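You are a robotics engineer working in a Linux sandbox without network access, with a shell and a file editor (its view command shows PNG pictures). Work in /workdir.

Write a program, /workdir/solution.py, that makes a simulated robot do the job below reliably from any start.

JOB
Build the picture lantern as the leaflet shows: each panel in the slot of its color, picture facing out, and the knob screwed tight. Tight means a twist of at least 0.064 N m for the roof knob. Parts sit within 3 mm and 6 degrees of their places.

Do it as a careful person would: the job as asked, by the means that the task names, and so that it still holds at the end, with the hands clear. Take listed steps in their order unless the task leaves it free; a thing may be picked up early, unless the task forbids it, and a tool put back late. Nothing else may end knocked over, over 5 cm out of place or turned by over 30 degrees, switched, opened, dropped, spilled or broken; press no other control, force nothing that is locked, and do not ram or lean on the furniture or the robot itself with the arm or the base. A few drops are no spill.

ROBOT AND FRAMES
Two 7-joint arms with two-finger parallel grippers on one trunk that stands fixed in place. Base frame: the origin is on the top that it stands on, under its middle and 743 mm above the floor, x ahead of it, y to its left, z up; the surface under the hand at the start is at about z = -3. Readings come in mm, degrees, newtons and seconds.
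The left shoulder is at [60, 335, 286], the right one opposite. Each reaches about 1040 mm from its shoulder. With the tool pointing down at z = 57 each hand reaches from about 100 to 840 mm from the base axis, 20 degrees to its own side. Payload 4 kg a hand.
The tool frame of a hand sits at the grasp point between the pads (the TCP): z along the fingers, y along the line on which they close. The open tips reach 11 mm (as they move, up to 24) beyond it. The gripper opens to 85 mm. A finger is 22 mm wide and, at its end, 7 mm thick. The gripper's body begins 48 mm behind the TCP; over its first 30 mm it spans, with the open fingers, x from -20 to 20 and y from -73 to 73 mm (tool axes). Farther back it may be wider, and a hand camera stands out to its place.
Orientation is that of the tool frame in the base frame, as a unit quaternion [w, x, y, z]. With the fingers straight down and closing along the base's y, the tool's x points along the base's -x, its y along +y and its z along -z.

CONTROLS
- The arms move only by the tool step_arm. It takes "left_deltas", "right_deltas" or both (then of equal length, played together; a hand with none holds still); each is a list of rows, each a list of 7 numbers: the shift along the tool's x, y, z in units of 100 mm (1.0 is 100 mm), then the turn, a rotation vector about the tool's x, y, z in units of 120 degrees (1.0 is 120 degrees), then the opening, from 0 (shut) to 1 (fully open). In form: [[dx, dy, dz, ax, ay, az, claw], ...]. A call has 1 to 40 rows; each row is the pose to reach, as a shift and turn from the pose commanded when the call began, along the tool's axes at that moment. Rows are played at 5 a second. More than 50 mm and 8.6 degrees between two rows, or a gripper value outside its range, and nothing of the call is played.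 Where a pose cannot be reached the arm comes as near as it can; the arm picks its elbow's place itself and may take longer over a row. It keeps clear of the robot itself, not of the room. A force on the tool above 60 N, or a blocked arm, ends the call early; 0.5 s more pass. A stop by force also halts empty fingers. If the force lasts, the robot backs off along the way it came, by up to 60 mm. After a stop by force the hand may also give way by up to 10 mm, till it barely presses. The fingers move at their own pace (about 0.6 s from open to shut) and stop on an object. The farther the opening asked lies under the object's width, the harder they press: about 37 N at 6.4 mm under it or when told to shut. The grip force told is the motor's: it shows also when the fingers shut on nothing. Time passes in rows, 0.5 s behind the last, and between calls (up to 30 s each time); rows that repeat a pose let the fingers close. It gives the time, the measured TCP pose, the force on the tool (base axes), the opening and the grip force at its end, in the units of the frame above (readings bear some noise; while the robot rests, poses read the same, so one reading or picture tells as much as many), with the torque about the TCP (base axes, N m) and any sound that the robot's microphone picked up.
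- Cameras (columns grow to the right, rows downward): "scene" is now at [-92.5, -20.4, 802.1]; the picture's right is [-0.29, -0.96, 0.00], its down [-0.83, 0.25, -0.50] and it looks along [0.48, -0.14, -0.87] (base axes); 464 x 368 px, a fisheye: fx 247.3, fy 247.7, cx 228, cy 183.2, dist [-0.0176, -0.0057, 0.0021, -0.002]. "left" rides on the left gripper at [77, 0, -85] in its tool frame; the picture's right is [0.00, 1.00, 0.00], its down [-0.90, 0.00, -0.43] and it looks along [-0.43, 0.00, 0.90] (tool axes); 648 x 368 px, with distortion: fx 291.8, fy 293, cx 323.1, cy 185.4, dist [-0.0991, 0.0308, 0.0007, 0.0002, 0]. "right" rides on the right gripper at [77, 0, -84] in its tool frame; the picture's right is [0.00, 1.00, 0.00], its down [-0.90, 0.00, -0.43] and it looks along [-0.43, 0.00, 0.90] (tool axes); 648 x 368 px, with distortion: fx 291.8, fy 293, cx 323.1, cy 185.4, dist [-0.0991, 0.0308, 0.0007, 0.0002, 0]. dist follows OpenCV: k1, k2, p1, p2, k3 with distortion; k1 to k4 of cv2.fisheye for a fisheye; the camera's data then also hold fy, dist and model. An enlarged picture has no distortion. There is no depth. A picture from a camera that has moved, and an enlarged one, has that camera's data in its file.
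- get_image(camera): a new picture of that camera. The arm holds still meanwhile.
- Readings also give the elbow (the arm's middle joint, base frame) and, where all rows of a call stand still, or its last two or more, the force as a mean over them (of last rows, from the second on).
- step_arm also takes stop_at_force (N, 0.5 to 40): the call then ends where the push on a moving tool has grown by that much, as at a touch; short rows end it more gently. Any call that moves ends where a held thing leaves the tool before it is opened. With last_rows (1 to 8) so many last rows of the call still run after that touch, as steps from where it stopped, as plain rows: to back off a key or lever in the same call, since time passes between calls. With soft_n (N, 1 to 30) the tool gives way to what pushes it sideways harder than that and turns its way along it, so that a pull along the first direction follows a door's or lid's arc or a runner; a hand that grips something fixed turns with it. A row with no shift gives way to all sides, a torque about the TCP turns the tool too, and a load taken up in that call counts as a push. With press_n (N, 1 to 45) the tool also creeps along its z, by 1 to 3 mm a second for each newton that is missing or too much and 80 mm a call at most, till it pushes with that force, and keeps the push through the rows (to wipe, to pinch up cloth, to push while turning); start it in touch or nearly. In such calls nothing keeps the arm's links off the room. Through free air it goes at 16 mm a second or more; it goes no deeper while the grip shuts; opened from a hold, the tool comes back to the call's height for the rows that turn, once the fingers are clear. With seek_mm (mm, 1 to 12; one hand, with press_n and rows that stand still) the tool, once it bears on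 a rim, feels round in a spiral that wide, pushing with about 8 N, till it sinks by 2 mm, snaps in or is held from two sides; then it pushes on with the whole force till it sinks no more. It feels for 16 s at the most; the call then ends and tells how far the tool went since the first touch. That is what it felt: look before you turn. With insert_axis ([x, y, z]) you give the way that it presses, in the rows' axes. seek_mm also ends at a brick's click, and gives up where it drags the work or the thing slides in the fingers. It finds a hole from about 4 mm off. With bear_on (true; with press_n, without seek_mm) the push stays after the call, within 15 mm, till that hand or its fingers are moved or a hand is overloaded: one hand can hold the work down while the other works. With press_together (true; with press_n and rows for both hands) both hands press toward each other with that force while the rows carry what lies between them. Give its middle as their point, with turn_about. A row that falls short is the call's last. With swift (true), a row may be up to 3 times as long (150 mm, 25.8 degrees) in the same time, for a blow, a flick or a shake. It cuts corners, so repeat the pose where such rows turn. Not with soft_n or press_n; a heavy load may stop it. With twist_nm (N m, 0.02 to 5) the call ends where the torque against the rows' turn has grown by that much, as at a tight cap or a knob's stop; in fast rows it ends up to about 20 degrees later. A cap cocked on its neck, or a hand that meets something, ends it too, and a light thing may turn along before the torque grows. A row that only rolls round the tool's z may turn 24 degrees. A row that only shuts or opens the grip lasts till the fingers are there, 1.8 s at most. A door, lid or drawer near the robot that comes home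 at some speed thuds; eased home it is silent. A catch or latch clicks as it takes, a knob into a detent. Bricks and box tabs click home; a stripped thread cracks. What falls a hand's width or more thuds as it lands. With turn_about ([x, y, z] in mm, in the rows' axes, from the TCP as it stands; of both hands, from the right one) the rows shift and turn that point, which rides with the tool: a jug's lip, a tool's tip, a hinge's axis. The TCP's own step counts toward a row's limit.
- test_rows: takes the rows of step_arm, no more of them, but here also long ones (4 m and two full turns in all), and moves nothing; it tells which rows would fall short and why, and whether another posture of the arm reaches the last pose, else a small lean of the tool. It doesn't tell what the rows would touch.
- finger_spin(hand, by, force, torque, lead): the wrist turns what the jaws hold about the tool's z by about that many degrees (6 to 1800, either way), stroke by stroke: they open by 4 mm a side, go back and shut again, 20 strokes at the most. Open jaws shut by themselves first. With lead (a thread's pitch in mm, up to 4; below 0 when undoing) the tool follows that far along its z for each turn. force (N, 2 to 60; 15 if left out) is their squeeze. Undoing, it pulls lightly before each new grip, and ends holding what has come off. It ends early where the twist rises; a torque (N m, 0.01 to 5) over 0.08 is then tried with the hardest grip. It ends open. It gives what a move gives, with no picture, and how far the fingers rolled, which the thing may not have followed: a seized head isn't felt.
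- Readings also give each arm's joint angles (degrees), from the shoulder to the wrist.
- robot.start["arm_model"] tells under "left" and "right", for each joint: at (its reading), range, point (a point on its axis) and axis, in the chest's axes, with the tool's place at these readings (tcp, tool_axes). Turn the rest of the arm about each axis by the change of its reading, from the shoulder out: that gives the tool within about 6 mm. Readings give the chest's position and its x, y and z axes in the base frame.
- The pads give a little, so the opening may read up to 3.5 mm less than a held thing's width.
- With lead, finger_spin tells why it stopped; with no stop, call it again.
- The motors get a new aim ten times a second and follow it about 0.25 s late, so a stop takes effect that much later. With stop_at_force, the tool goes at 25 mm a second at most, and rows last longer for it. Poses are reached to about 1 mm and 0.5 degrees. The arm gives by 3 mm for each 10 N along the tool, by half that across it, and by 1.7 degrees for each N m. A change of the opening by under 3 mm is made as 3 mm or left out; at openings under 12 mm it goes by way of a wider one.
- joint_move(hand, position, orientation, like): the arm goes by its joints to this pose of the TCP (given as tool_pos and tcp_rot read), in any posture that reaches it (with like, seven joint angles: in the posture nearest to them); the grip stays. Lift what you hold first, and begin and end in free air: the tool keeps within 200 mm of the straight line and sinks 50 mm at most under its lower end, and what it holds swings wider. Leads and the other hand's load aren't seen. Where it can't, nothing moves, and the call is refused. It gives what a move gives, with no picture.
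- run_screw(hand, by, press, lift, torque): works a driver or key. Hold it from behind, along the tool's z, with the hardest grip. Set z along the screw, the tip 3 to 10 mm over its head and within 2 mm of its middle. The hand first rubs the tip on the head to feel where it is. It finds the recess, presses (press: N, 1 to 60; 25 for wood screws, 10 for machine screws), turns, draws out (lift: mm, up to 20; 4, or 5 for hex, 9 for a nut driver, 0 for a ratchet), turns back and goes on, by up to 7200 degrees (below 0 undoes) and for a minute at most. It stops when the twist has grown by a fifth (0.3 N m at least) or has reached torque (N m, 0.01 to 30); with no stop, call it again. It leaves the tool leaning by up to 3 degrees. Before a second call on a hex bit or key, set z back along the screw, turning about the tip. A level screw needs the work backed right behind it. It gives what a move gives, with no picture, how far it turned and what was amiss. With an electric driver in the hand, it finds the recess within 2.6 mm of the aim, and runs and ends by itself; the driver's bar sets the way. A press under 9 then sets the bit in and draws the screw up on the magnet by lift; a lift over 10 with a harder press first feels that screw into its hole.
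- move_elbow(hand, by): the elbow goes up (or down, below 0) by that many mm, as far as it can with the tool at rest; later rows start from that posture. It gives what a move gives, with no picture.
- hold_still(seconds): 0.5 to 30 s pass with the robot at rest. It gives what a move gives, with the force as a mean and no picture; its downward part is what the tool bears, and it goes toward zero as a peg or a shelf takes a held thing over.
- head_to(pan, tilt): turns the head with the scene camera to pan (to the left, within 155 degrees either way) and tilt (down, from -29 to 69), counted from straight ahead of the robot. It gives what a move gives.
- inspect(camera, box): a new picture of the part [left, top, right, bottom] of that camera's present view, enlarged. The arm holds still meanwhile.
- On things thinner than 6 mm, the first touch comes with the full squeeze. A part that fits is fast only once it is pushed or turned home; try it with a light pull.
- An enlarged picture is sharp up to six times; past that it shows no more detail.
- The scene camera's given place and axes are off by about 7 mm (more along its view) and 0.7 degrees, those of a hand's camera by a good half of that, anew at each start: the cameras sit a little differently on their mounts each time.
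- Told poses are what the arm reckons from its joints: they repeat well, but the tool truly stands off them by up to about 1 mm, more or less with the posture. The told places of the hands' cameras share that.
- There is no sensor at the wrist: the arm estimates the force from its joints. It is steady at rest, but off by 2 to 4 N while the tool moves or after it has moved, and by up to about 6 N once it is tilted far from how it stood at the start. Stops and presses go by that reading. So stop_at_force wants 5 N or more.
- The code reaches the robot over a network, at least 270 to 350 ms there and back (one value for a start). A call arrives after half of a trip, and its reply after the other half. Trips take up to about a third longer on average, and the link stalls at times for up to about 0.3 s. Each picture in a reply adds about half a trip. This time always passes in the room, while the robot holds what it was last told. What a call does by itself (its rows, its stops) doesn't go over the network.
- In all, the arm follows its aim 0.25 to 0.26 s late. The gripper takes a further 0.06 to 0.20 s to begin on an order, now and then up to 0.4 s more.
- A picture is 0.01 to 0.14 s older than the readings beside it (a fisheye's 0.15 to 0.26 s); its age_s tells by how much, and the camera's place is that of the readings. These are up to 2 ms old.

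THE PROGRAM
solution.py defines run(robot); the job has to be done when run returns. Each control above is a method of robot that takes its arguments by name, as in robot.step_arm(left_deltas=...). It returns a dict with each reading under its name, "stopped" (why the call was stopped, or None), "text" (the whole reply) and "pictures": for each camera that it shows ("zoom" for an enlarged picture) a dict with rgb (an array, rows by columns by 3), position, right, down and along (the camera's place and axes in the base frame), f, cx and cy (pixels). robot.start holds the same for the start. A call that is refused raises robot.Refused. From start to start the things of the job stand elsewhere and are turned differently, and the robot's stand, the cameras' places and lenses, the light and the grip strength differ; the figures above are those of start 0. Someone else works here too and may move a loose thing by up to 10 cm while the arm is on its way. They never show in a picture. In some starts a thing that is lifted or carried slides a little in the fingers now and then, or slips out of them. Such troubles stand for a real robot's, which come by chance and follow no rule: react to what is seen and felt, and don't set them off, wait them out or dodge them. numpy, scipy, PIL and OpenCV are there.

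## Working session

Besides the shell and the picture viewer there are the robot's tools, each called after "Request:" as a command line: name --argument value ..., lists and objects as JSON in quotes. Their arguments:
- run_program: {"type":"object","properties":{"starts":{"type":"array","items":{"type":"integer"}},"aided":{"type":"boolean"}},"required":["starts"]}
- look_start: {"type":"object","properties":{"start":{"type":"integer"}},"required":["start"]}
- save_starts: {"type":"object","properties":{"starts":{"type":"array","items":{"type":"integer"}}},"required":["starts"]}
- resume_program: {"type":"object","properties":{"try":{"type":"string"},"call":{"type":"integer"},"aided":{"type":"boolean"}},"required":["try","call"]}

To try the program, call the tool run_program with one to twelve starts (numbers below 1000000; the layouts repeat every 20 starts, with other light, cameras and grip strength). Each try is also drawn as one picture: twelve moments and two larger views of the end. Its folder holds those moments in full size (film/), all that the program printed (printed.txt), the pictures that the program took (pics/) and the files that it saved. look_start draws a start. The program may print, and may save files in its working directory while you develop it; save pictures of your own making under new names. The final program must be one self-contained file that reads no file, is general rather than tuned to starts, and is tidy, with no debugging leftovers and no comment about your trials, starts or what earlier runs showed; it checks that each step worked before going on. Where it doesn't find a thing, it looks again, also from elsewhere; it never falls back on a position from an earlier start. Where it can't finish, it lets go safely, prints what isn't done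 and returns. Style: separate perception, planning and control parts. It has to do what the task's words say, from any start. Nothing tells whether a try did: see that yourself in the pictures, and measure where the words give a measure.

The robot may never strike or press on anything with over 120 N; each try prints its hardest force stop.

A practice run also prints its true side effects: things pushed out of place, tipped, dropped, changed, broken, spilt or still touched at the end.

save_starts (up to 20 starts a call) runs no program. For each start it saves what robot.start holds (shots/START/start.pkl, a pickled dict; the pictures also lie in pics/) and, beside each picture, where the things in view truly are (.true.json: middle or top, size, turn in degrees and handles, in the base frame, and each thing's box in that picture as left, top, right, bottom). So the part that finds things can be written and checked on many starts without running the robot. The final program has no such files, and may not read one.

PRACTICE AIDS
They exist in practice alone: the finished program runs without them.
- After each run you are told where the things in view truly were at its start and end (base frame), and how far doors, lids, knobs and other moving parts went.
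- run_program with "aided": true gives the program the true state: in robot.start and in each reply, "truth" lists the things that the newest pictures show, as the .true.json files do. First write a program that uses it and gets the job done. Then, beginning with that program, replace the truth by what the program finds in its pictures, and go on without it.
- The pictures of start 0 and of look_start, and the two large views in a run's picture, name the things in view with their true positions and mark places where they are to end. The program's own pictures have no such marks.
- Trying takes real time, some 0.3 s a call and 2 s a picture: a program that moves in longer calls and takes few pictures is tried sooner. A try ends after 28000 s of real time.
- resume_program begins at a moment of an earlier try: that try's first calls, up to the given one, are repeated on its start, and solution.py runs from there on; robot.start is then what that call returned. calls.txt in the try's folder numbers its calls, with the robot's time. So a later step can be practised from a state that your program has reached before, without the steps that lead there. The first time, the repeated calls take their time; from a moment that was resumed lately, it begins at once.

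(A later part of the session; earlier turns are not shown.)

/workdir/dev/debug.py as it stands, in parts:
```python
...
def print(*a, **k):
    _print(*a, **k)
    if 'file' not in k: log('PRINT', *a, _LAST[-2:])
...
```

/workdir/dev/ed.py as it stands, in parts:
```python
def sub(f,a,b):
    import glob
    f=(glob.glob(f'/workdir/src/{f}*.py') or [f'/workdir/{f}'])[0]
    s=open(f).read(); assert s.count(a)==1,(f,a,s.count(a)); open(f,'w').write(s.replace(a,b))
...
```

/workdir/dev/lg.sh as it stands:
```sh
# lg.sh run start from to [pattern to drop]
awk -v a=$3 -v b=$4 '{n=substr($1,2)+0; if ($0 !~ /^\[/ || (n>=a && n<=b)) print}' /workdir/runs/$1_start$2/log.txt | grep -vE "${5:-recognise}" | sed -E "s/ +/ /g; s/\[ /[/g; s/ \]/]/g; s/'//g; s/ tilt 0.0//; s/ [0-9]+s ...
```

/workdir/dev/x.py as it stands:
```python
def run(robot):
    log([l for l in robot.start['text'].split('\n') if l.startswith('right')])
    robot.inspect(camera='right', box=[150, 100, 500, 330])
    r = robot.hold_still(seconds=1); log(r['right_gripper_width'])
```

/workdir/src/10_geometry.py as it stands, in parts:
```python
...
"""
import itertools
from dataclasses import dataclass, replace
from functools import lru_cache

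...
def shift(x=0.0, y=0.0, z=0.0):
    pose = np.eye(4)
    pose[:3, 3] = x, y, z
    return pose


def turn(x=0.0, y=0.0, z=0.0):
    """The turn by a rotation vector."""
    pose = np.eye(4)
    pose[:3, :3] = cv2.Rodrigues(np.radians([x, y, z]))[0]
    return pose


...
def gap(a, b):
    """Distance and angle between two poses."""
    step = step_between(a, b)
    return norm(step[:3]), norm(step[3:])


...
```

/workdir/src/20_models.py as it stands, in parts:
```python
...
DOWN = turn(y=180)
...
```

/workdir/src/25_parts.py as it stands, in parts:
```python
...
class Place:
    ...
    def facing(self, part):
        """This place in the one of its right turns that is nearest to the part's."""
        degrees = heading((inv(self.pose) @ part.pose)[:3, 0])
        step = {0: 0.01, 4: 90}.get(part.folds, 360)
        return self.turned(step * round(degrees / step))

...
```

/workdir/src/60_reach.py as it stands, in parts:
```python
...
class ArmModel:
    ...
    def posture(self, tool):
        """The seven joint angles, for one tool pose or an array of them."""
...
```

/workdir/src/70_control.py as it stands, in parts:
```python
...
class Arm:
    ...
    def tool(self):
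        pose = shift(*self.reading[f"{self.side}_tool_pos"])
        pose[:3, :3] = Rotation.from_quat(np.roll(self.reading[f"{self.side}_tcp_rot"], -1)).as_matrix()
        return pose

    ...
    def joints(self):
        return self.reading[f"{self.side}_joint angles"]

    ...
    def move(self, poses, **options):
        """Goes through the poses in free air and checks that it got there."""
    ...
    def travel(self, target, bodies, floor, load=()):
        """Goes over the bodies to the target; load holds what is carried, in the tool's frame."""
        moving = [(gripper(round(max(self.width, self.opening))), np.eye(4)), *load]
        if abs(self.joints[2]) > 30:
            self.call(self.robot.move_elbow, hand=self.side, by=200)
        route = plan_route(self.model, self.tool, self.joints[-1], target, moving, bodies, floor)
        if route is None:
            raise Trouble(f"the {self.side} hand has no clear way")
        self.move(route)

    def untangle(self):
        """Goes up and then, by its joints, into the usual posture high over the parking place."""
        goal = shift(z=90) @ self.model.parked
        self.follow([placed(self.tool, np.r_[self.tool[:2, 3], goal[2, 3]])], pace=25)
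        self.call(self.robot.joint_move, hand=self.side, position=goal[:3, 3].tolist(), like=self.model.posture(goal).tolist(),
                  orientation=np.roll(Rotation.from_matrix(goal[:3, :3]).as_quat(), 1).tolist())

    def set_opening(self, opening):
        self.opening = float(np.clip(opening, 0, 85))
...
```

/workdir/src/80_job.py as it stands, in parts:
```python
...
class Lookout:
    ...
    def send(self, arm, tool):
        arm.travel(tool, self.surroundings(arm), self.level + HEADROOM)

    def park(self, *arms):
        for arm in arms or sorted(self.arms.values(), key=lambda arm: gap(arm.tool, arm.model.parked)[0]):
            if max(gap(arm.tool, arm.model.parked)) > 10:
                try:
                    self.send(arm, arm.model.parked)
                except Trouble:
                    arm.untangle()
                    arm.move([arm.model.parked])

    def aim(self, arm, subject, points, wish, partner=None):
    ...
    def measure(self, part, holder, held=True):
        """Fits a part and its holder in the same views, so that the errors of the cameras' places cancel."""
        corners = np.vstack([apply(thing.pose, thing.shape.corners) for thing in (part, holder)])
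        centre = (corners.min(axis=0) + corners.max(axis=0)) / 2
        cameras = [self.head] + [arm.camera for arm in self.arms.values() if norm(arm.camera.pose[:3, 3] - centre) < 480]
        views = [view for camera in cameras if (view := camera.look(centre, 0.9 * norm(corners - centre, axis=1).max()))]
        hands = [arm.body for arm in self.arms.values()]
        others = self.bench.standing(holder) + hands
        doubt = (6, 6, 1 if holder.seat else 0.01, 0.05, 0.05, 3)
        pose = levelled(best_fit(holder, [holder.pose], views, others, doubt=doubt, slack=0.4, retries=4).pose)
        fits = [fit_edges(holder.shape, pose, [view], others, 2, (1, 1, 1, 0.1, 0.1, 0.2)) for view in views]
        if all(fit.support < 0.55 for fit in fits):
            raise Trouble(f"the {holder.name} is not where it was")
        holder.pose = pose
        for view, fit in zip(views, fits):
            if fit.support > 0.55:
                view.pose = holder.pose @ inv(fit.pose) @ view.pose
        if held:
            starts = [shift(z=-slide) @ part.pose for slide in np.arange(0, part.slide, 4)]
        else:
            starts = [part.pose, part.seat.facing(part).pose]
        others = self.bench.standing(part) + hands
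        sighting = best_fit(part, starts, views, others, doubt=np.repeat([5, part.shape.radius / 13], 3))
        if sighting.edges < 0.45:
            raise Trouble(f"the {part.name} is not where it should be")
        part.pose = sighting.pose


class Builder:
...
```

```bash
cd /workdir; sh dev/lg.sh 023 17 195 245 "recognise|travel.*(464|465)|follow_base" | cut -c1-170; echo; sh dev/lg.sh 023 1 255 287 "recognise|travel.*(464|465)|follow_base" | cut -c1-170; echo;  sh dev/lg.sh 023 2 275 309 "recognise|travel.*(464|465)|follow_base" | cut -c1-170
```

```text
[197] === transfer blue panel
[199] travel left [463. 94. 207.] lean 5 [31 28 6 88 -7 67 -50]
[201] travel left [426. -51. 187.] lean 17 [43 48 -15 60 16 89 17]
[202] picture_side -0.284
[202] examine blue panel [426. 78. 4.4] yaw 3.4 tilt 75.9 0.91/0.87 | vs truth [-1.3 -0.1 1.2] tilt 76
[202] plan right final False c10.9 w 66 85 pitch 45 leans 31 45 to rack [374.7 87.5 1.1] yaw -175.9
[205] travel right [360. 37. 75.] lean 31 [78 35 27 131 17 -13 -52]
[206] confirm [427.3 79.2 3.1] yaw 4.7 tilt 75.1 0.89/1.00 | vs truth [0.3 0.9 0.5] tilt 76
[208] opening 56 66.0 [384.5 55.6 29.7] [-2.6, 1.0, 1.5]
[209] guide 1 short [-1.14 -1.34 -0.19 -0.24 -0.05 0.15] F [-0.6 0.6 -0.4] w 66.0
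[210] travel right [363. 87. 103.] lean 45 [86 41 11 114 75 37 40]
[211] travel left [456. 262. 252.] lean 27 [1 25 12 92 -26 82 -47]
[214] measure blue panel [-0.53 2.58 46.12 -1.94 1.11 -179.95] [0.60/0.00, 0.67/0.78] rack [373.6 86. 1.1] yaw 3.4 
[215] guide 2 short [-0.05 0.27 0.39 0.08 0.23 0.35] F [0.5 0.8 -1.3] w 66.0
[218] measure blue panel [-0.12 -1.66 13.65 -0.77 -0.56 -179.41] [0.50/0.00, 0.71/0.81] rack [375.6 87.3 1.1] yaw 3.6 
[219] guide 2 short [-0.75 0.31 0.2 0.25 0.13 0.02] F [-0.9 -0.2 -0.4] w 66.0
[222] measure blue panel [0.03 -0.16 13.54 2.54 -0.06 -179.91] [0.57/0.00, 0.64/0.85] rack [375.6 87.2 1.1] yaw 3.6 
[223] guide 2 short [0.87 0.13 -0.6 -0.11 -0.48 -0.15] F [1.4 0.3 -1.1] w 66.0
[226] trouble: the rack is not where it was
[226] PRINT Trying again: the rack is not where it was. [0.64/0.85, 0.46/0.00]
[227] plan right final False c8.9 w 66.0 66.0 pitch 46 leans 45 46 to rack [374.7 87.5 1.1] yaw -175.9
[228] travel left [456. 262. 252.] lean 27 [0 25 11 92 -26 81 -46]
[231] trouble: the rack is not where it was
[231] PRINT Lowering the blue panel where it is: the rack is not where it was. [0.46/0.00, 0.47/0.00]
[232] STOP step_arm stopped in row 5 (right hand): touch
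[233] opening 77 76.8 [364.1 86.7 56.3] [-1.2, 1.0, -1.9]
[242] === transfer blue panel
[244] travel left [440. 185. 222.] lean 17 [13 22 6 97 -19 69 -57]

[255] guide 2 short [0.06 -0.68 0.71 -0.1 -0.05 -0.13] F [-0.1 2.5 1.7] w 3.9
[258] measure green panel [-0.02 -0.59 17.39 -0.15 -0.04 -0.1] [0.70/0.96, 0.77/0.71] base [247.8 79.5 7.6] yaw -3.1 
[259] guide 22 short [-0.34 -0.21 1.2 0.09 0.05 -0.1] F [-2. 1.8 5.6] w 3.9
[262] measure green panel [-0.14 0.12 0.38 0.2 -0.03 0.08] [0.77/1.00, 0.76/0.68] base [247.8 79.6 7.6] yaw -3.1 
[263] opening 15 14.8 [212.7 82.1 82.3] [-1.8, 2.1, 1.6]
[267] measure green panel [0.31 0.57 2.6 0.46 -0.14 2.49] [0.69/0.96, 0.68/0.53] base [248. 79.6 7.6] yaw -3.2 
[267] trouble: the green panel does not sit right
[267] PRINT Trying again: the green panel does not sit right. [0.69/0.96, 0.68/0.53]
[269] travel left [415. 459. 306.] lean 0 [-17 10 4 95 -1 75 21]
[275] === transfer green panel
[277] travel left [341. 72. 231.] lean 17 [27 25 -13 92 -4 77 -32]
[279] travel left [165. -14. 231.] lean 17 [54 26 -40 97 24 79 20]
[280] picture_side -0.073
[280] examine green panel [212.7 82. 12.2] yaw 176.6 tilt 2.8 0.95/0.77 | vs truth [-0.3 -0. 1.1] tilt 3
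[282] measure green panel [-0.61 0.15 0.82 -0.23 3.13 -0.14] [0.84/0.99, 0.93/0.71] base [248.1 79.5 7.6] yaw -3.2 
[284] travel left [415. 459. 306.] lean 0 [-13 10 9 96 -1 74 22]
[287] === transfer roof

[277] measure green panel [0.46 -0.01 17.11 -0.08 -0.41 -0.5] [0.73/0.97, 0.89/0.74] base [282. 27.2 7.7] yaw 3.3 
[278] guide 22 short [-0.06 0.43 0.81 0.01 -0.01 -0.01] F [0.8 0.9 4.4] w 4.0
[281] measure green panel [0.17 0.28 0.14 0.01 -0.13 -0.] [0.69/0.96, 0.87/0.72] base [282.2 27.1 7.7] yaw 3.3 
[282] opening 15 14.8 [246.3 25.4 101.9] [-0.3, 0.1, 3.5]
[286] measure green panel [0.69 0.21 2.81 0.01 2.02 0.28] [0.73/0.98, 0.74/0.70] base [282.2 27.2 7.7] yaw 3.3 
[286] trouble: the green panel does not sit right
[286] PRINT Trying again: the green panel does not sit right. [0.73/0.98, 0.74/0.70]
[295] === transfer green panel
[298] travel left [377. 19. 232.] lean 17 [30 33 -13 79 -3 82 -36]
[300] travel left [201. -69. 232.] lean 17 [55 33 -37 86 28 84 24]
[301] picture_side -0.11
[301] examine green panel [247. 25.5 12.3] yaw -176.8 tilt 3.0 0.95/0.78 | vs truth [-0.1 0.4 1.2] tilt 3
[303] measure green panel [-0.77 0.16 0.8 -0.18 3.16 -0.18] [0.79/0.96, 0.95/0.72] base [282. 27.2 7.8] yaw 3.3 
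[309] === transfer roof
```

```bash
cd /workdir; cat src/30_fit.py src/40_search.py src/50_camera.py
```

```text
# ======================================================================================
# Perception: fitting the models to pictures
# ======================================================================================

OPPONENT = np.array([[0.33, 0.34, 0.33], [0.9, -0.9, 0.0], [0.45, 0.45, -0.9]], np.float32)
EDGE_CONTRAST = 2.5


class View:
    """An enlarged, undistorted picture and the pose of its camera."""

    def __init__(self, picture, correction=np.eye(4)):
        self.rgb = np.asarray(picture["rgb"], np.float32)
        self.focal = picture["f"]
        self.centre = np.array([picture["cx"], picture["cy"]], float)
        self.told = camera_pose(picture)
        self.pose = self.told @ correction
        self.tones = cv2.GaussianBlur(self.rgb, (0, 0), 0.7) @ OPPONENT.T

    @property
    def eye(self):
        return self.pose[:3, 3]

    def project(self, points):
        local = (points - self.eye) @ self.pose[:3, :3]
        return self.centre + self.focal * local[..., :2] / np.maximum(local[..., 2:], 1.0)

    def ray(self, pixel):
        return unit(self.pose[:3, :3] @ np.r_[(pixel - self.centre) / self.focal, 1])

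    def scale(self, point):
        """Pixels per mm at a point."""
        return self.focal / max((point - self.eye) @ self.pose[:3, 2], 1.0)

    def contains(self, pixels, border=3):
        return ((pixels > border) & (pixels < np.array(self.rgb.shape[1::-1]) - 1 - border)).all(axis=-1)


def camera_pose(picture):
    pose = shift(*picture["position"])
    pose[:3, :3] = Rotation.from_matrix(np.c_[picture["right"], picture["down"], picture["along"]]).as_matrix()
    return pose


def sample(image, pixels):
    flat = pixels.reshape(len(pixels), -1, 2).astype(np.float32)
    values = cv2.remap(image, flat, None, cv2.INTER_LINEAR, borderMode=cv2.BORDER_REPLICATE)
    return values.reshape(pixels.shape[:-1] + image.shape[2:])


def unhidden(points, eye, others, margin=1.0):
    """Whether the eye sees each point past the other (shape, pose) bodies."""
    seen = np.ones(len(points), bool)
    for shape, pose in others:
        towards, middle = unit(points - eye), apply(pose, shape.middle) - eye
        near = seen & (norm(np.cross(towards, middle), axis=1) < shape.radius + 2 * margin)
        if near.any():
            back = inv(pose)
            local = apply(back, points[near] - 2.5 * margin * towards[near])
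            seen[near] = ~shape.hides(local, apply(back, eye), margin)
    return seen


def seen_edges(shape, pose, view, others, most=400):
    """The shape's edge points in view: model points, their pixels and their normals in the picture."""
    index = shape.visible(apply(inv(pose), view.eye))
    index = index[view.contains(view.project(apply(pose, shape.points[index])))]
    index = index[:: len(index) // most + 1]
    index = index[unhidden(apply(pose, shape.points[index]), view.eye, others)]
    points = shape.points[index]
    pixels = view.project(apply(pose, points))
    along = unit(view.project(apply(pose, points + 0.1 * shape.tangents[index])) - pixels)
    return points, pixels, along[:, ::-1] * [1, -1]


class EdgeMatches:
    """For each edge point of a model, the strongest picture edges that cross its normal."""

    def __init__(self, view, points, pixels, normals, reach):
        self.view, self.points, self.pixels, self.normals = view, points, pixels, normals
        across = np.arange(-int(reach) - 3, int(reach) + 4)
        line = pixels[:, None] + across[None, :, None] * normals[:, None]
        tangents = (normals[:, ::-1] * [-1, 1])[:, None]
        profile = np.mean([sample(view.tones, line + k * tangents) for k in (-3, -1.5, 0, 1.5, 3)], axis=0)
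        slope = norm(profile[:, 2:] - profile[:, :-2], axis=2) / 2
        before, peak, after = slope[:, :-2], slope[:, 1:-1], slope[:, 2:]
        offsets = across[2:-2] + (after - before) / np.maximum(4 * peak - 2 * before - 2 * after, 1e-6)
        peak = np.where((peak > before) & (peak >= after), peak, 0)
        best = np.argsort(-peak, axis=1)[:, :4]
        self.offsets = np.take_along_axis(offsets, best, axis=1).clip(-99, 99)
        contrast = np.take_along_axis(peak, best, axis=1)
        self.clarity = contrast**2 / (contrast**2 + EDGE_CONTRAST**2)
        self.weights = self.clarity * (0.4 + np.sqrt(np.minimum(contrast, 25) / 25))

    def travel(self, pose):
        """How far the points lie along their normals at this pose."""
        return ((self.view.project(apply(pose, self.points)) - self.pixels) * self.normals).sum(axis=1)

    def equations(self, pose, blur):
        """Normal equations for the step that draws the points to the picture edges near them."""
        now = self.travel(pose)
        misses = self.offsets - now[:, None]
        pull = self.weights * np.exp(-0.5 * (misses / blur) ** 2)
        pull /= pull.sum(axis=1, keepdims=True) + 0.25
        slopes = np.stack([(self.travel(pose @ nudge(step)) - now) / 0.01 for step in 0.01 * np.eye(6)], axis=1)
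        trust = 0.1 / blur**2
        return trust * slopes.T @ (slopes * pull.sum(axis=1)[:, None]), trust * slopes.T @ (pull * misses).sum(axis=1)

    def support(self, pose, blur):
        misses = self.offsets - self.travel(pose)[:, None]
        return (self.clarity * np.exp(-0.5 * (misses / blur) ** 4)).max(axis=1)


@dataclass
class Fit:
    pose: np.ndarray
    support: float  # the share of the model's edges that the pictures show


def fit_edges(shape, start, views, others=(), reach=3.0, doubt=(5, 5, 5, 10, 10, 10), slack=0.0):
    """Draws the model from the start pose onto the pictures' edges that lie within reach.

    doubt: how far the start may be off along and about its axes; slack: how far the views may disagree.
    """
    pose, stiffness = start, np.diag(1 / np.square(doubt))
    scales = [view.scale(apply(start, shape.middle)) for view in views]
    for spread in (*np.geomspace(reach / 2, 0.2, 4), 0.0):
        stage = []
        for view, scale in zip(views, scales):
            edges = seen_edges(shape, pose, view, others)
            blur = max(0.7, max(spread, slack) * scale)
            if len(edges[0]) >= 8:
                stage.append((EdgeMatches(view, *edges, 2.5 * blur + 1), blur, max(1.3, (0.22 + slack) * scale)))
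        if not stage:
            return Fit(start, 0.0)
        for _ in range(4):
            systems = [matches.equations(pose, blur) for matches, blur, _ in stage]
            matrix = stiffness + sum(system[0] for system in systems)
            vector = stiffness @ step_between(pose, start) + sum(system[1] for system in systems)
            pose = pose @ nudge(np.linalg.solve(matrix, vector))
    return Fit(pose, float(np.concatenate([matches.support(pose, width) for matches, _, width in stage]).mean()))


# ======================================================================================
# Perception: searching pictures for the parts
# ======================================================================================
# For each colour: hue, saturation and value, each as (none below, full from, full to, none above).

PALETTE = {
    "orange": ((-10, 4, 24, 34), (0.4, 0.58, 1, 2), (15, 45, 255, 256)),
    "amber": ((22, 32, 50, 60), (0.4, 0.62, 1, 2), (15, 45, 255, 256)),
    "yellow": ((32, 42, 64, 78), (0.35, 0.55, 1, 2), (15, 45, 255, 256)),
    "green": ((75, 100, 155, 175), (0.2, 0.4, 1, 2), (10, 30, 255, 256)),
    "blue": ((185, 203, 230, 255), (0.25, 0.45, 1, 2), (10, 30, 255, 256)),
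    "brown": ((-25, 0, 34, 50), (0.08, 0.22, 0.72, 0.9), (8, 25, 135, 185)),
    "beige": ((-61, -60, 300, 301), (-1, 0, 0.42, 0.58), (10, 30, 255, 256)),
    "white": ((-61, -60, 300, 301), (-1, 0, 0.2, 0.36), (50, 110, 255, 256)),
}
TEMPLATE_RADIUS = 32  # pixels
EDGE_BINS = 8


def likeness(rgb, colour):
    """How well each pixel of a picture fits a colour, from 0 to 1."""
    hue, saturation, value = cv2.split(cv2.cvtColor(rgb, cv2.COLOR_RGB2HSV))
    levels = ((hue + 60) % 360 - 60, saturation, value)
    return np.prod([np.interp(level, steps, [0, 1, 1, 0]) for level, steps in zip(levels, PALETTE[colour])], axis=0)


def paint_match(part, pose, views, others=()):
    """How well the views show the part's colours where the pose has them, from 0 to 1."""
    shown = []
    for colour, points in part.paint.items():
        points, found = apply(pose, points), []
        for view in views:
            pixels = view.project(points)
            seen = view.contains(pixels) & unhidden(points, view.eye, others)
            found.extend(likeness(sample(view.rgb, pixels[None]), colour)[0, seen])
        shown += [found] if found else []
    return float(np.sqrt(np.mean(shown[0]) * np.concatenate(shown).mean())) if shown else 0.0


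@lru_cache(maxsize=8)
def templates(part, distance):
    """The part's looks from all sides: its turns in a camera, and (channel, row, column) of its features in each."""
    shape, turns, features = part.shape, [], []
    paint = np.vstack(list(part.paint.values()))
    channels = np.repeat(EDGE_BINS + np.arange(len(part.paint)), [len(points) for points in part.paint.values()])
    step = 12 if part.folds else 18
    for polar in range(0, 181, step):
        count = int(30 * np.sin(np.radians(polar)) / part.folds) + 1 if part.folds else 1
        for spin in np.arange(count) * 360 / max(part.folds, 1) / count:
            side = turn(y=180 - polar) @ turn(z=spin)
            pose = shift(z=distance) @ side @ shift(*-shape.middle)
            index = shape.visible(inv(pose)[:3, 3])
            index = index[np.linspace(0, len(index) - 1, 64).astype(int)]
            local = apply(pose, np.vstack([shape.points[index] + shape.tangents[index], shape.points[index], paint]))
            flat = (local[:, 0] + 1j * local[:, 1]) / local[:, 2] * distance * TEMPLATE_RADIUS / shape.radius
            for roll in range(0, 360, 10 if part.folds else step):
                ahead, spots = np.split(flat * np.exp(1j * np.radians(roll)), [64])
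                bins = np.round(np.angle(ahead - spots[:64]) / np.pi * EDGE_BINS) % EDGE_BINS
                turns.append(turn(z=roll) @ side)
                features.append(np.c_[np.r_[bins, channels], spots.imag, spots.real].round().astype(np.int16))
    return np.array(turns), np.array(features)


def feature_maps(rgb, colours):
    """For each edge direction and each colour, how well the picture shows it at or near each pixel."""
    tones = rgb @ OPPONENT.T
    slope = (cv2.Sobel(tones, -1, 1, 0) + 1j * cv2.Sobel(tones, -1, 0, 1)) / 8
    edges = []
    for direction in np.exp(-1j * np.pi * np.arange(EDGE_BINS) / EDGE_BINS):
        turned = slope * direction
        contrast = np.maximum(norm(turned.imag, axis=2) - 1.5 * norm(turned.real, axis=2), 0)
        edges.append(cv2.GaussianBlur(cv2.dilate(contrast / (contrast + 5), np.ones((3, 3))), (0, 0), 0.8))
    clutter = cv2.GaussianBlur(np.mean(edges, axis=0), (0, 0), 5)
    maps = [np.maximum(edge - 0.5 * clutter, 0) for edge in edges] + [likeness(rgb, colour) for colour in colours]
    return (255 * np.array(maps)).astype(np.uint8)


def best_spots(maps, features, reach):
    """For each template, its best score in the maps and the (row, column) by which it is shifted there."""
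    windows = np.lib.stride_tricks.sliding_window_view(maps, (2 * reach + 1,) * 2, axis=(1, 2))[..., ::2, ::2]
    scores, spots = [], []
    for batch in np.array_split(features, len(features) // 50 + 1):
        sums = np.zeros((2, len(batch), reach + 1, reach + 1), np.uint16)
        for channel, row, column in batch.transpose(1, 2, 0):
            sums[int(channel[0] >= EDGE_BINS)] += windows[channel, row, column]
        totals = (sums[0] // 80 * (50 + sums[1] // (batch.shape[1] - 64))).reshape(len(batch), -1)
        scores.extend(totals.max(axis=1))
        spots.extend(totals.argmax(axis=1))
    return np.array(scores) / 52000, 2 * np.transpose(np.divmod(spots, reach + 1))


def search(part, view, point, span, most_tilt=180):
    """(score, pose) of the best matches whose middle lies about level with the point and within span of it."""
    distance, scale = norm(point - view.eye), TEMPLATE_RADIUS / part.shape.radius
    reach, border = 2 * int(span * scale / 2), TEMPLATE_RADIUS + 8
    camera = placed(swing(view.pose[:3, 2], point - view.eye) @ view.pose, view.eye)
    rows, columns = np.mgrid[-reach - border:reach + border + 1, -reach - border:reach + border + 1] / scale
    plane = apply(camera, np.dstack([columns, rows, np.full(rows.shape, distance)]))
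    pixels = view.project(plane)
    smooth = cv2.GaussianBlur(view.rgb, (0, 0), max(0.5, 0.5 * view.scale(point) / scale))
    maps = feature_maps(sample(smooth, pixels), part.paint) * view.contains(pixels, 0)

    turns, features = templates(part, round(2 ** (round(2 * np.log2(distance)) / 2)))
    allowed = (camera @ turns)[:, 2, 2] >= np.cos(np.radians(most_tilt))
    turns, features = turns[allowed], features[allowed] + np.int16([0, border, border])
    scores, spots = best_spots(maps, features, reach)
    matches = []
    for k in np.argsort(-scores)[:60]:
        ray = plane[tuple(border + spots[k])] - view.eye
        middle = view.eye + ray * (point[2] - view.eye[2]) / min(ray[2], -1)
        matches.append((scores[k], placed(camera @ turns[k], middle) @ shift(*-part.shape.middle)))
    return matches


@dataclass
class Sighting:
    pose: np.ndarray
    edges: float
    paint: float

    @property
    def merit(self):
        return self.edges * np.interp(self.paint, [0, 0.6, 1], [0.2, 0.8, 1])


def best_fit(part, starts, views, others, doubt=(5, 5, 5, 10, 10, 10), slack=0.0, retries=12):
    """The best of the fits from the start poses and from poses strewn round the best one."""
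    def attempt(start, reach):
        fit = fit_edges(part.shape, start, views, others, reach, doubt, slack)
        return Sighting(fit.pose, fit.support, paint_match(part, fit.pose, views, others))

    best = max((attempt(start, 2 + part.shape.radius / 20) for start in starts), key=lambda s: s.merit)
    middle = shift(*part.shape.middle)
    spread = np.minimum(np.repeat([1.6, 110 / part.shape.radius], 3), np.array(doubt) / 2)
    for step in np.random.default_rng(0).normal(size=(retries, 6)) * spread:
        if best.edges > 0.93:
            break
        best = max(best, attempt(best.pose @ middle @ nudge(step) @ inv(middle), 2.0), key=lambda s: s.merit)
    return best


def recognise(part, view, point, others, most_tilt=180):
    """The part's best pose near a point, from one view."""
    starts = [pose for _, pose in search(part, view, point, 14 + part.shape.radius / 3, most_tilt)[:12]]
    if part.pose is not None and norm(part.middle - point) < 5:
        starts.append(part.pose)
    return best_fit(part, starts, [view], others, doubt=(10, 10, 10, 15, 15, 15), retries=6)


def picture_side(pose, views, others):
    """Above 0 if the views show a panel's picture on its +x side, or its blank back on the other."""
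    ys, zs = np.meshgrid(np.linspace(-22, 22, 45), np.linspace(24, 68, 45))
    points = apply(pose, np.dstack([0 * ys, ys, zs]))
    vote = 0.0
    for view in views:
        facing = unit(view.eye - points[22, 22]) @ pose[:3, 0]
        pixels = view.project(points)
        seen = view.contains(pixels) & unhidden(points.reshape(-1, 3), view.eye, others).reshape(ys.shape)
        if abs(facing) > 0.25 and seen.mean() > 0.7:
            grey = cv2.GaussianBlur(sample(view.tones, pixels)[..., 0], (0, 0), 0.7)
            drawn = grey < 0.83 * cv2.morphologyEx(grey, cv2.MORPH_CLOSE, np.ones((21, 21)))
            vote += facing * np.clip(drawn[seen].mean() - 0.08, -0.08, 0.12)
    return vote


class Camera:
    """Takes enlarged pictures of places; carrier() gives the pose of what the camera rides on."""

    def __init__(self, robot, name, picture, carrier=lambda: np.eye(4)):
        self.robot, self.name, self.lens, self.carrier = robot, name, picture, carrier
        self.mount = inv(carrier()) @ camera_pose(picture)
        self.correction = np.eye(4)

    @property
    def pose(self):
        return self.carrier() @ self.mount @ self.correction

    def raw_pixels(self, local):
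        lens, zero = self.lens, np.zeros(3)
        matrix = np.array([[lens["f"], 0, lens["cx"]], [0, lens.get("fy", lens["f"]), lens["cy"]], [0, 0, 1.0]])
        project = cv2.fisheye.projectPoints if lens.get("model") == "fisheye" else cv2.projectPoints
        return project(local[None], zero, zero, matrix, np.array(lens.get("dist", [0] * 4), float))[0].reshape(-1, 2)

    def look(self, point, radius):
        """A view of what lies within the radius of a point, or None if the point is out of sight."""
        local = apply(inv(self.pose), point)
        size = np.array(self.lens["rgb"].shape[1::-1])
        if local[2] < 0.6 * norm(local[:2]):
            return None
        centre, *rim = self.raw_pixels(np.vstack([local, local + ring(radius, 0, 16)]))
        if (centre < 8).any() or (centre > size - 8).any():
            return None
        half = np.maximum(np.abs(rim - centre).max(axis=0), size / 12)
        box = np.r_[np.maximum(centre - half, 0), np.minimum(centre + half, size)].round().astype(int)
        return View(self.robot.inspect(camera=self.name, box=box.tolist())["pictures"]["zoom"], self.correction)


def calibrate(sightings):
    """The error of a camera's mount and the pose of the level base, from (told camera pose, fitted base) pairs."""
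    def unpack(x):
        return nudge(x[:6]), shift(*x[6:9]) @ turn(z=x[9])

    def misses(x):
        correction, base = unpack(x)
        steps = [step_between(base, told @ correction @ inv(told) @ seen) for told, seen in sightings]
        return np.r_[(np.array(steps) / [0.3, 0.3, 0.5, 0.4, 0.4, 0.1]).ravel(), x[:6] / [5, 5, 5, 1, 1, 1]]

    first = sightings[0][1]
    return unpack(least_squares(misses, np.r_[np.zeros(6), first[:3, 3], heading(first[:3, 0])], loss="soft_l1").x)
```

```bash
cd /workdir/dev; cat ed.py; cat mk.sh; cat > e1.py <<'E'
from ed import *
sub('80','''            if max(gap(arm.tool, arm.model.parked)) > 10:
                try:
                    self.send(arm, arm.model.parked)
                except Trouble:
                    arm.untangle()
                    arm.move([arm.model.parked])
''','''            if not arm.parked:
                with suppress(Trouble):
                    self.send(arm, arm.model.parked)
            if not arm.parked or arm.elbow_swing > 75:
                arm.untangle()
''')
sub('10','import itertools\n','import itertools\nfrom contextlib import suppress\n')
sub('70','''    @property
    def body(self):''','''    @property
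    def elbow_swing(self):
        """How far the upper arm is rolled out of the usual posture."""
        return abs(self.joints[2])

    @property
    def parked(self):
        return max(gap(self.tool, self.model.parked)) < 10

    @property
    def body(self):''')
sub('70','if abs(self.joints[2]) > 30:','if self.elbow_swing > 30:')
sub('70','''"""Goes up and then, by its joints, into the usual posture high over the parking place."""''','''"""Goes up, by its joints into the usual posture, and down to the parking place."""''')
sub('70','''.as_quat(), 1).tolist())
''','''.as_quat(), 1).tolist())
        self.move([self.model.parked])
''')
sub('80','starts = [part.pose, part.seat.facing(part).pose]','starts = [part.pose] + [part.seat.facing(part).pose @ turn(y=lean) for lean in (0, -3, 3)]')
E
python3 e1.py; cd ..; cat > dev/t_park.py <<'E'

def _run(robot):
    b = Builder(robot)
    b.lookout.park()
    for a in b.arms.values(): print(a.side, a.joints, a.tool[:3,3])
    a = b.arms['right']
    b.lookout.send(a, shift(250,-100,200) @ turn(z=120) @ DOWN)
    a.untangle()
    print(a.side, a.joints, a.tool[:3,3])
E
cat dev/debug.py dev/t_park.py > /tmp/x.py; sh dev/mk.sh /tmp/x.py; python3 -c "import solution"
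```

```text
def sub(f,a,b):
    import glob
    f=(glob.glob(f'/workdir/src/{f}*.py') or [f'/workdir/{f}'])[0]
    s=open(f).read(); assert s.count(a)==1,(f,a,s.count(a)); open(f,'w').write(s.replace(a,b))
def between(f,a,b,new):
    "replace from the start of a up to (not including) b"
    import glob
    f=(glob.glob(f'/workdir/src/{f}*.py') or [f'/workdir/{f}'])[0]
    s=open(f).read(); assert s.count(a)==1,(f,a,s.count(a)); i=s.index(a); j=s.index(b,i+len(a)) if b else len(s); open(f,'w').write(s[:i]+new+s[j:])
cd /workdir; cat src/*.py "$@" > solution.py; python -m py_compile solution.py && wc -l solution.py
1695 solution.py
```

Request:
run_program --starts '[19,1]' --aided true

```text
start 19: the program ran to its end; ended at 43 s after 13 calls; force stops 0; side effects: none; picture: runs/024_start19/film.png
truly, at the start (base frame, mm): tulip panel middle [402.0, 31.0, 41.0], turned -83.0 degrees; sun panel middle [364.0, 344.0, 41.0], turned -83.0 degrees; leaf panel middle [377.0, 239.0, 41.0], turned -83.0 degrees; snowflake panel middle [415.0, -73.0, 41.0], turned -83.0 degrees; battery tea light middle [167.0, 275.0, 16.0], turned 73.0 degrees; lantern roof middle [210.0, -12.0, 27.0], turned 8.0 degrees; roof knob middle [255.0, -103.0, 13.0], turned 62.0 degrees; lantern base middle [272.0, 121.0, 10.0], turned -83.0 degrees; lantern board middle [322.0, 127.0, 3.0], turned -83.0 degrees; lantern leaflet middle [580.0, 151.0, 126.0], turned -86.0 degrees; yellow t-shirt middle [397.0, 576.0, 27.0], its own corners (two of the hem, then the upper outer ends) [[411.0, 512.0, -5.0], [401.0, 560.0, -5.0], [492.0, 622.0, -6.0], [331.0, 514.0, -6.0]], the middle of its top edge [400.0, 656.0, -5.0], 19% lying open; folded yellow t-shirt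 middle [520.0, -294.0, 32.0], turned -82.0 degrees; folded yellow t-shirt middle [532.0, -300.0, 11.0], turned -84.0 degrees; shirts board middle [520.0, -297.0, -3.0], turned -83.0 degrees
truly, at the end (base frame, mm): tulip panel middle [402.0, 31.0, 41.0], turned -83.0 degrees; sun panel middle [364.0, 344.0, 41.0], turned -83.0 degrees; leaf panel middle [377.0, 239.0, 41.0], turned -83.0 degrees; snowflake panel middle [415.0, -73.0, 41.0], turned -83.0 degrees; battery tea light middle [167.0, 275.0, 16.0], turned 73.0 degrees; lantern roof middle [210.0, -12.0, 27.0], turned 8.0 degrees; roof knob middle [255.0, -103.0, 13.0], turned 62.0 degrees; yellow t-shirt middle [397.0, 576.0, 27.0], its own corners (two of the hem, then the upper outer ends) [[411.0, 512.0, -5.0], [401.0, 560.0, -5.0], [492.0, 622.0, -6.0], [331.0, 514.0, -6.0]], the middle of its top edge [400.0, 656.0, -5.0], 19% lying open; folded yellow t-shirt middle [520.0, -294.0, 32.0], turned -82.0 degrees; folded yellow t-shirt middle [532.0, -300.0, 11.0], turned -84.0 degrees; shirts board middle [520.0, -297.0, -3.0], turned -83.0 degrees; lantern leaflet middle [580.0, 151.0, 126.0], turned -86.0 degrees
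left [-17.9, 10.2, 2.5, 95.3, -0.4, 74.8, 20.5] [413.9 457.4 306.1]
right [12.2, 11.7, 41.0, 96.1, -8.0, 75.3, 30.3] [ 413.9 -464.3  306.2]
right [-18.6, 10.2, 2.8, 95.4, -0.5, 74.4, 21.4] [ 413.  -463.6  305.7]

start 1: the program ran to its end; ended at 40 s after 13 calls; force stops 0; side effects: none; picture: runs/024_start1/film.png
truly, at the start (base frame, mm): tulip panel middle [360.0, -32.0, 47.0], turned -93.0 degrees; sun panel middle [377.0, 283.0, 47.0], turned -93.0 degrees; leaf panel middle [372.0, 178.0, 47.0], turned -93.0 degrees; snowflake panel middle [354.0, -137.0, 47.0], turned -93.0 degrees; battery tea light middle [245.0, 301.0, 26.0], turned 66.0 degrees; lantern roof middle [196.0, -56.0, 34.0], turned -150.0 degrees; roof knob middle [145.0, -202.0, 11.0], turned -42.0 degrees; lantern leaflet middle [571.0, 51.0, 132.0], turned -99.0 degrees; lantern board middle [298.0, 77.0, 9.0], turned -93.0 degrees; lantern base middle [248.0, 79.0, 16.0], turned -93.0 degrees; yellow t-shirt middle [450.0, 506.0, 33.0], its own corners (two of the hem, then the upper outer ends) [[453.0, 440.0, 1.0], [451.0, 489.0, 1.0], [552.0, 534.0, 0.0], [375.0, 456.0, 0.0]], the middle of its top edge [468.0, 584.0, 1.0], 19% lying open; folded yellow t-shirt middle [420.0, -372.0, 38.0], turned -92.0 degrees; folded yellow t-shirt middle [430.0, -381.0, 17.0], turned -94.0 degrees; shirts board middle [419.0, -376.0, 3.0], turned -93.0 degrees
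truly, at the end (base frame, mm): tulip panel middle [360.0, -32.0, 47.0], turned -93.0 degrees; sun panel middle [377.0, 283.0, 47.0], turned -93.0 degrees; leaf panel middle [372.0, 178.0, 47.0], turned -93.0 degrees; snowflake panel middle [354.0, -137.0, 47.0], turned -93.0 degrees; battery tea light middle [245.0, 301.0, 26.0], turned 66.0 degrees; lantern roof middle [196.0, -56.0, 34.0], turned -150.0 degrees; roof knob middle [145.0, -202.0, 11.0], turned -42.0 degrees; yellow t-shirt middle [450.0, 506.0, 33.0], its own corners (two of the hem, then the upper outer ends) [[453.0, 440.0, 1.0], [451.0, 489.0, 1.0], [552.0, 534.0, 0.0], [375.0, 456.0, 0.0]], the middle of its top edge [468.0, 584.0, 1.0], 19% lying open; folded yellow t-shirt middle [420.0, -372.0, 38.0], turned -92.0 degrees; folded yellow t-shirt middle [430.0, -381.0, 17.0], turned -94.0 degrees; shirts board middle [419.0, -376.0, 3.0], turned -93.0 degrees
left [-18.5, 10.2, 1.9, 95.3, -0.4, 74.5, 20.6] [415.4 458.3 306.2]
right [9.8, 11.2, 38.1, 96.4, -7.4, 74.8, 29.6] [ 412.9 -464.8  305.2]
right [-20.8, 10.4, 0.1, 95.2, 0.0, 74.6, 20.7] [ 413.1 -463.3  305.8]
```

```bash
cd /workdir; sh dev/mk.sh dev/debug.py
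```

```text
1686 solution.py
```

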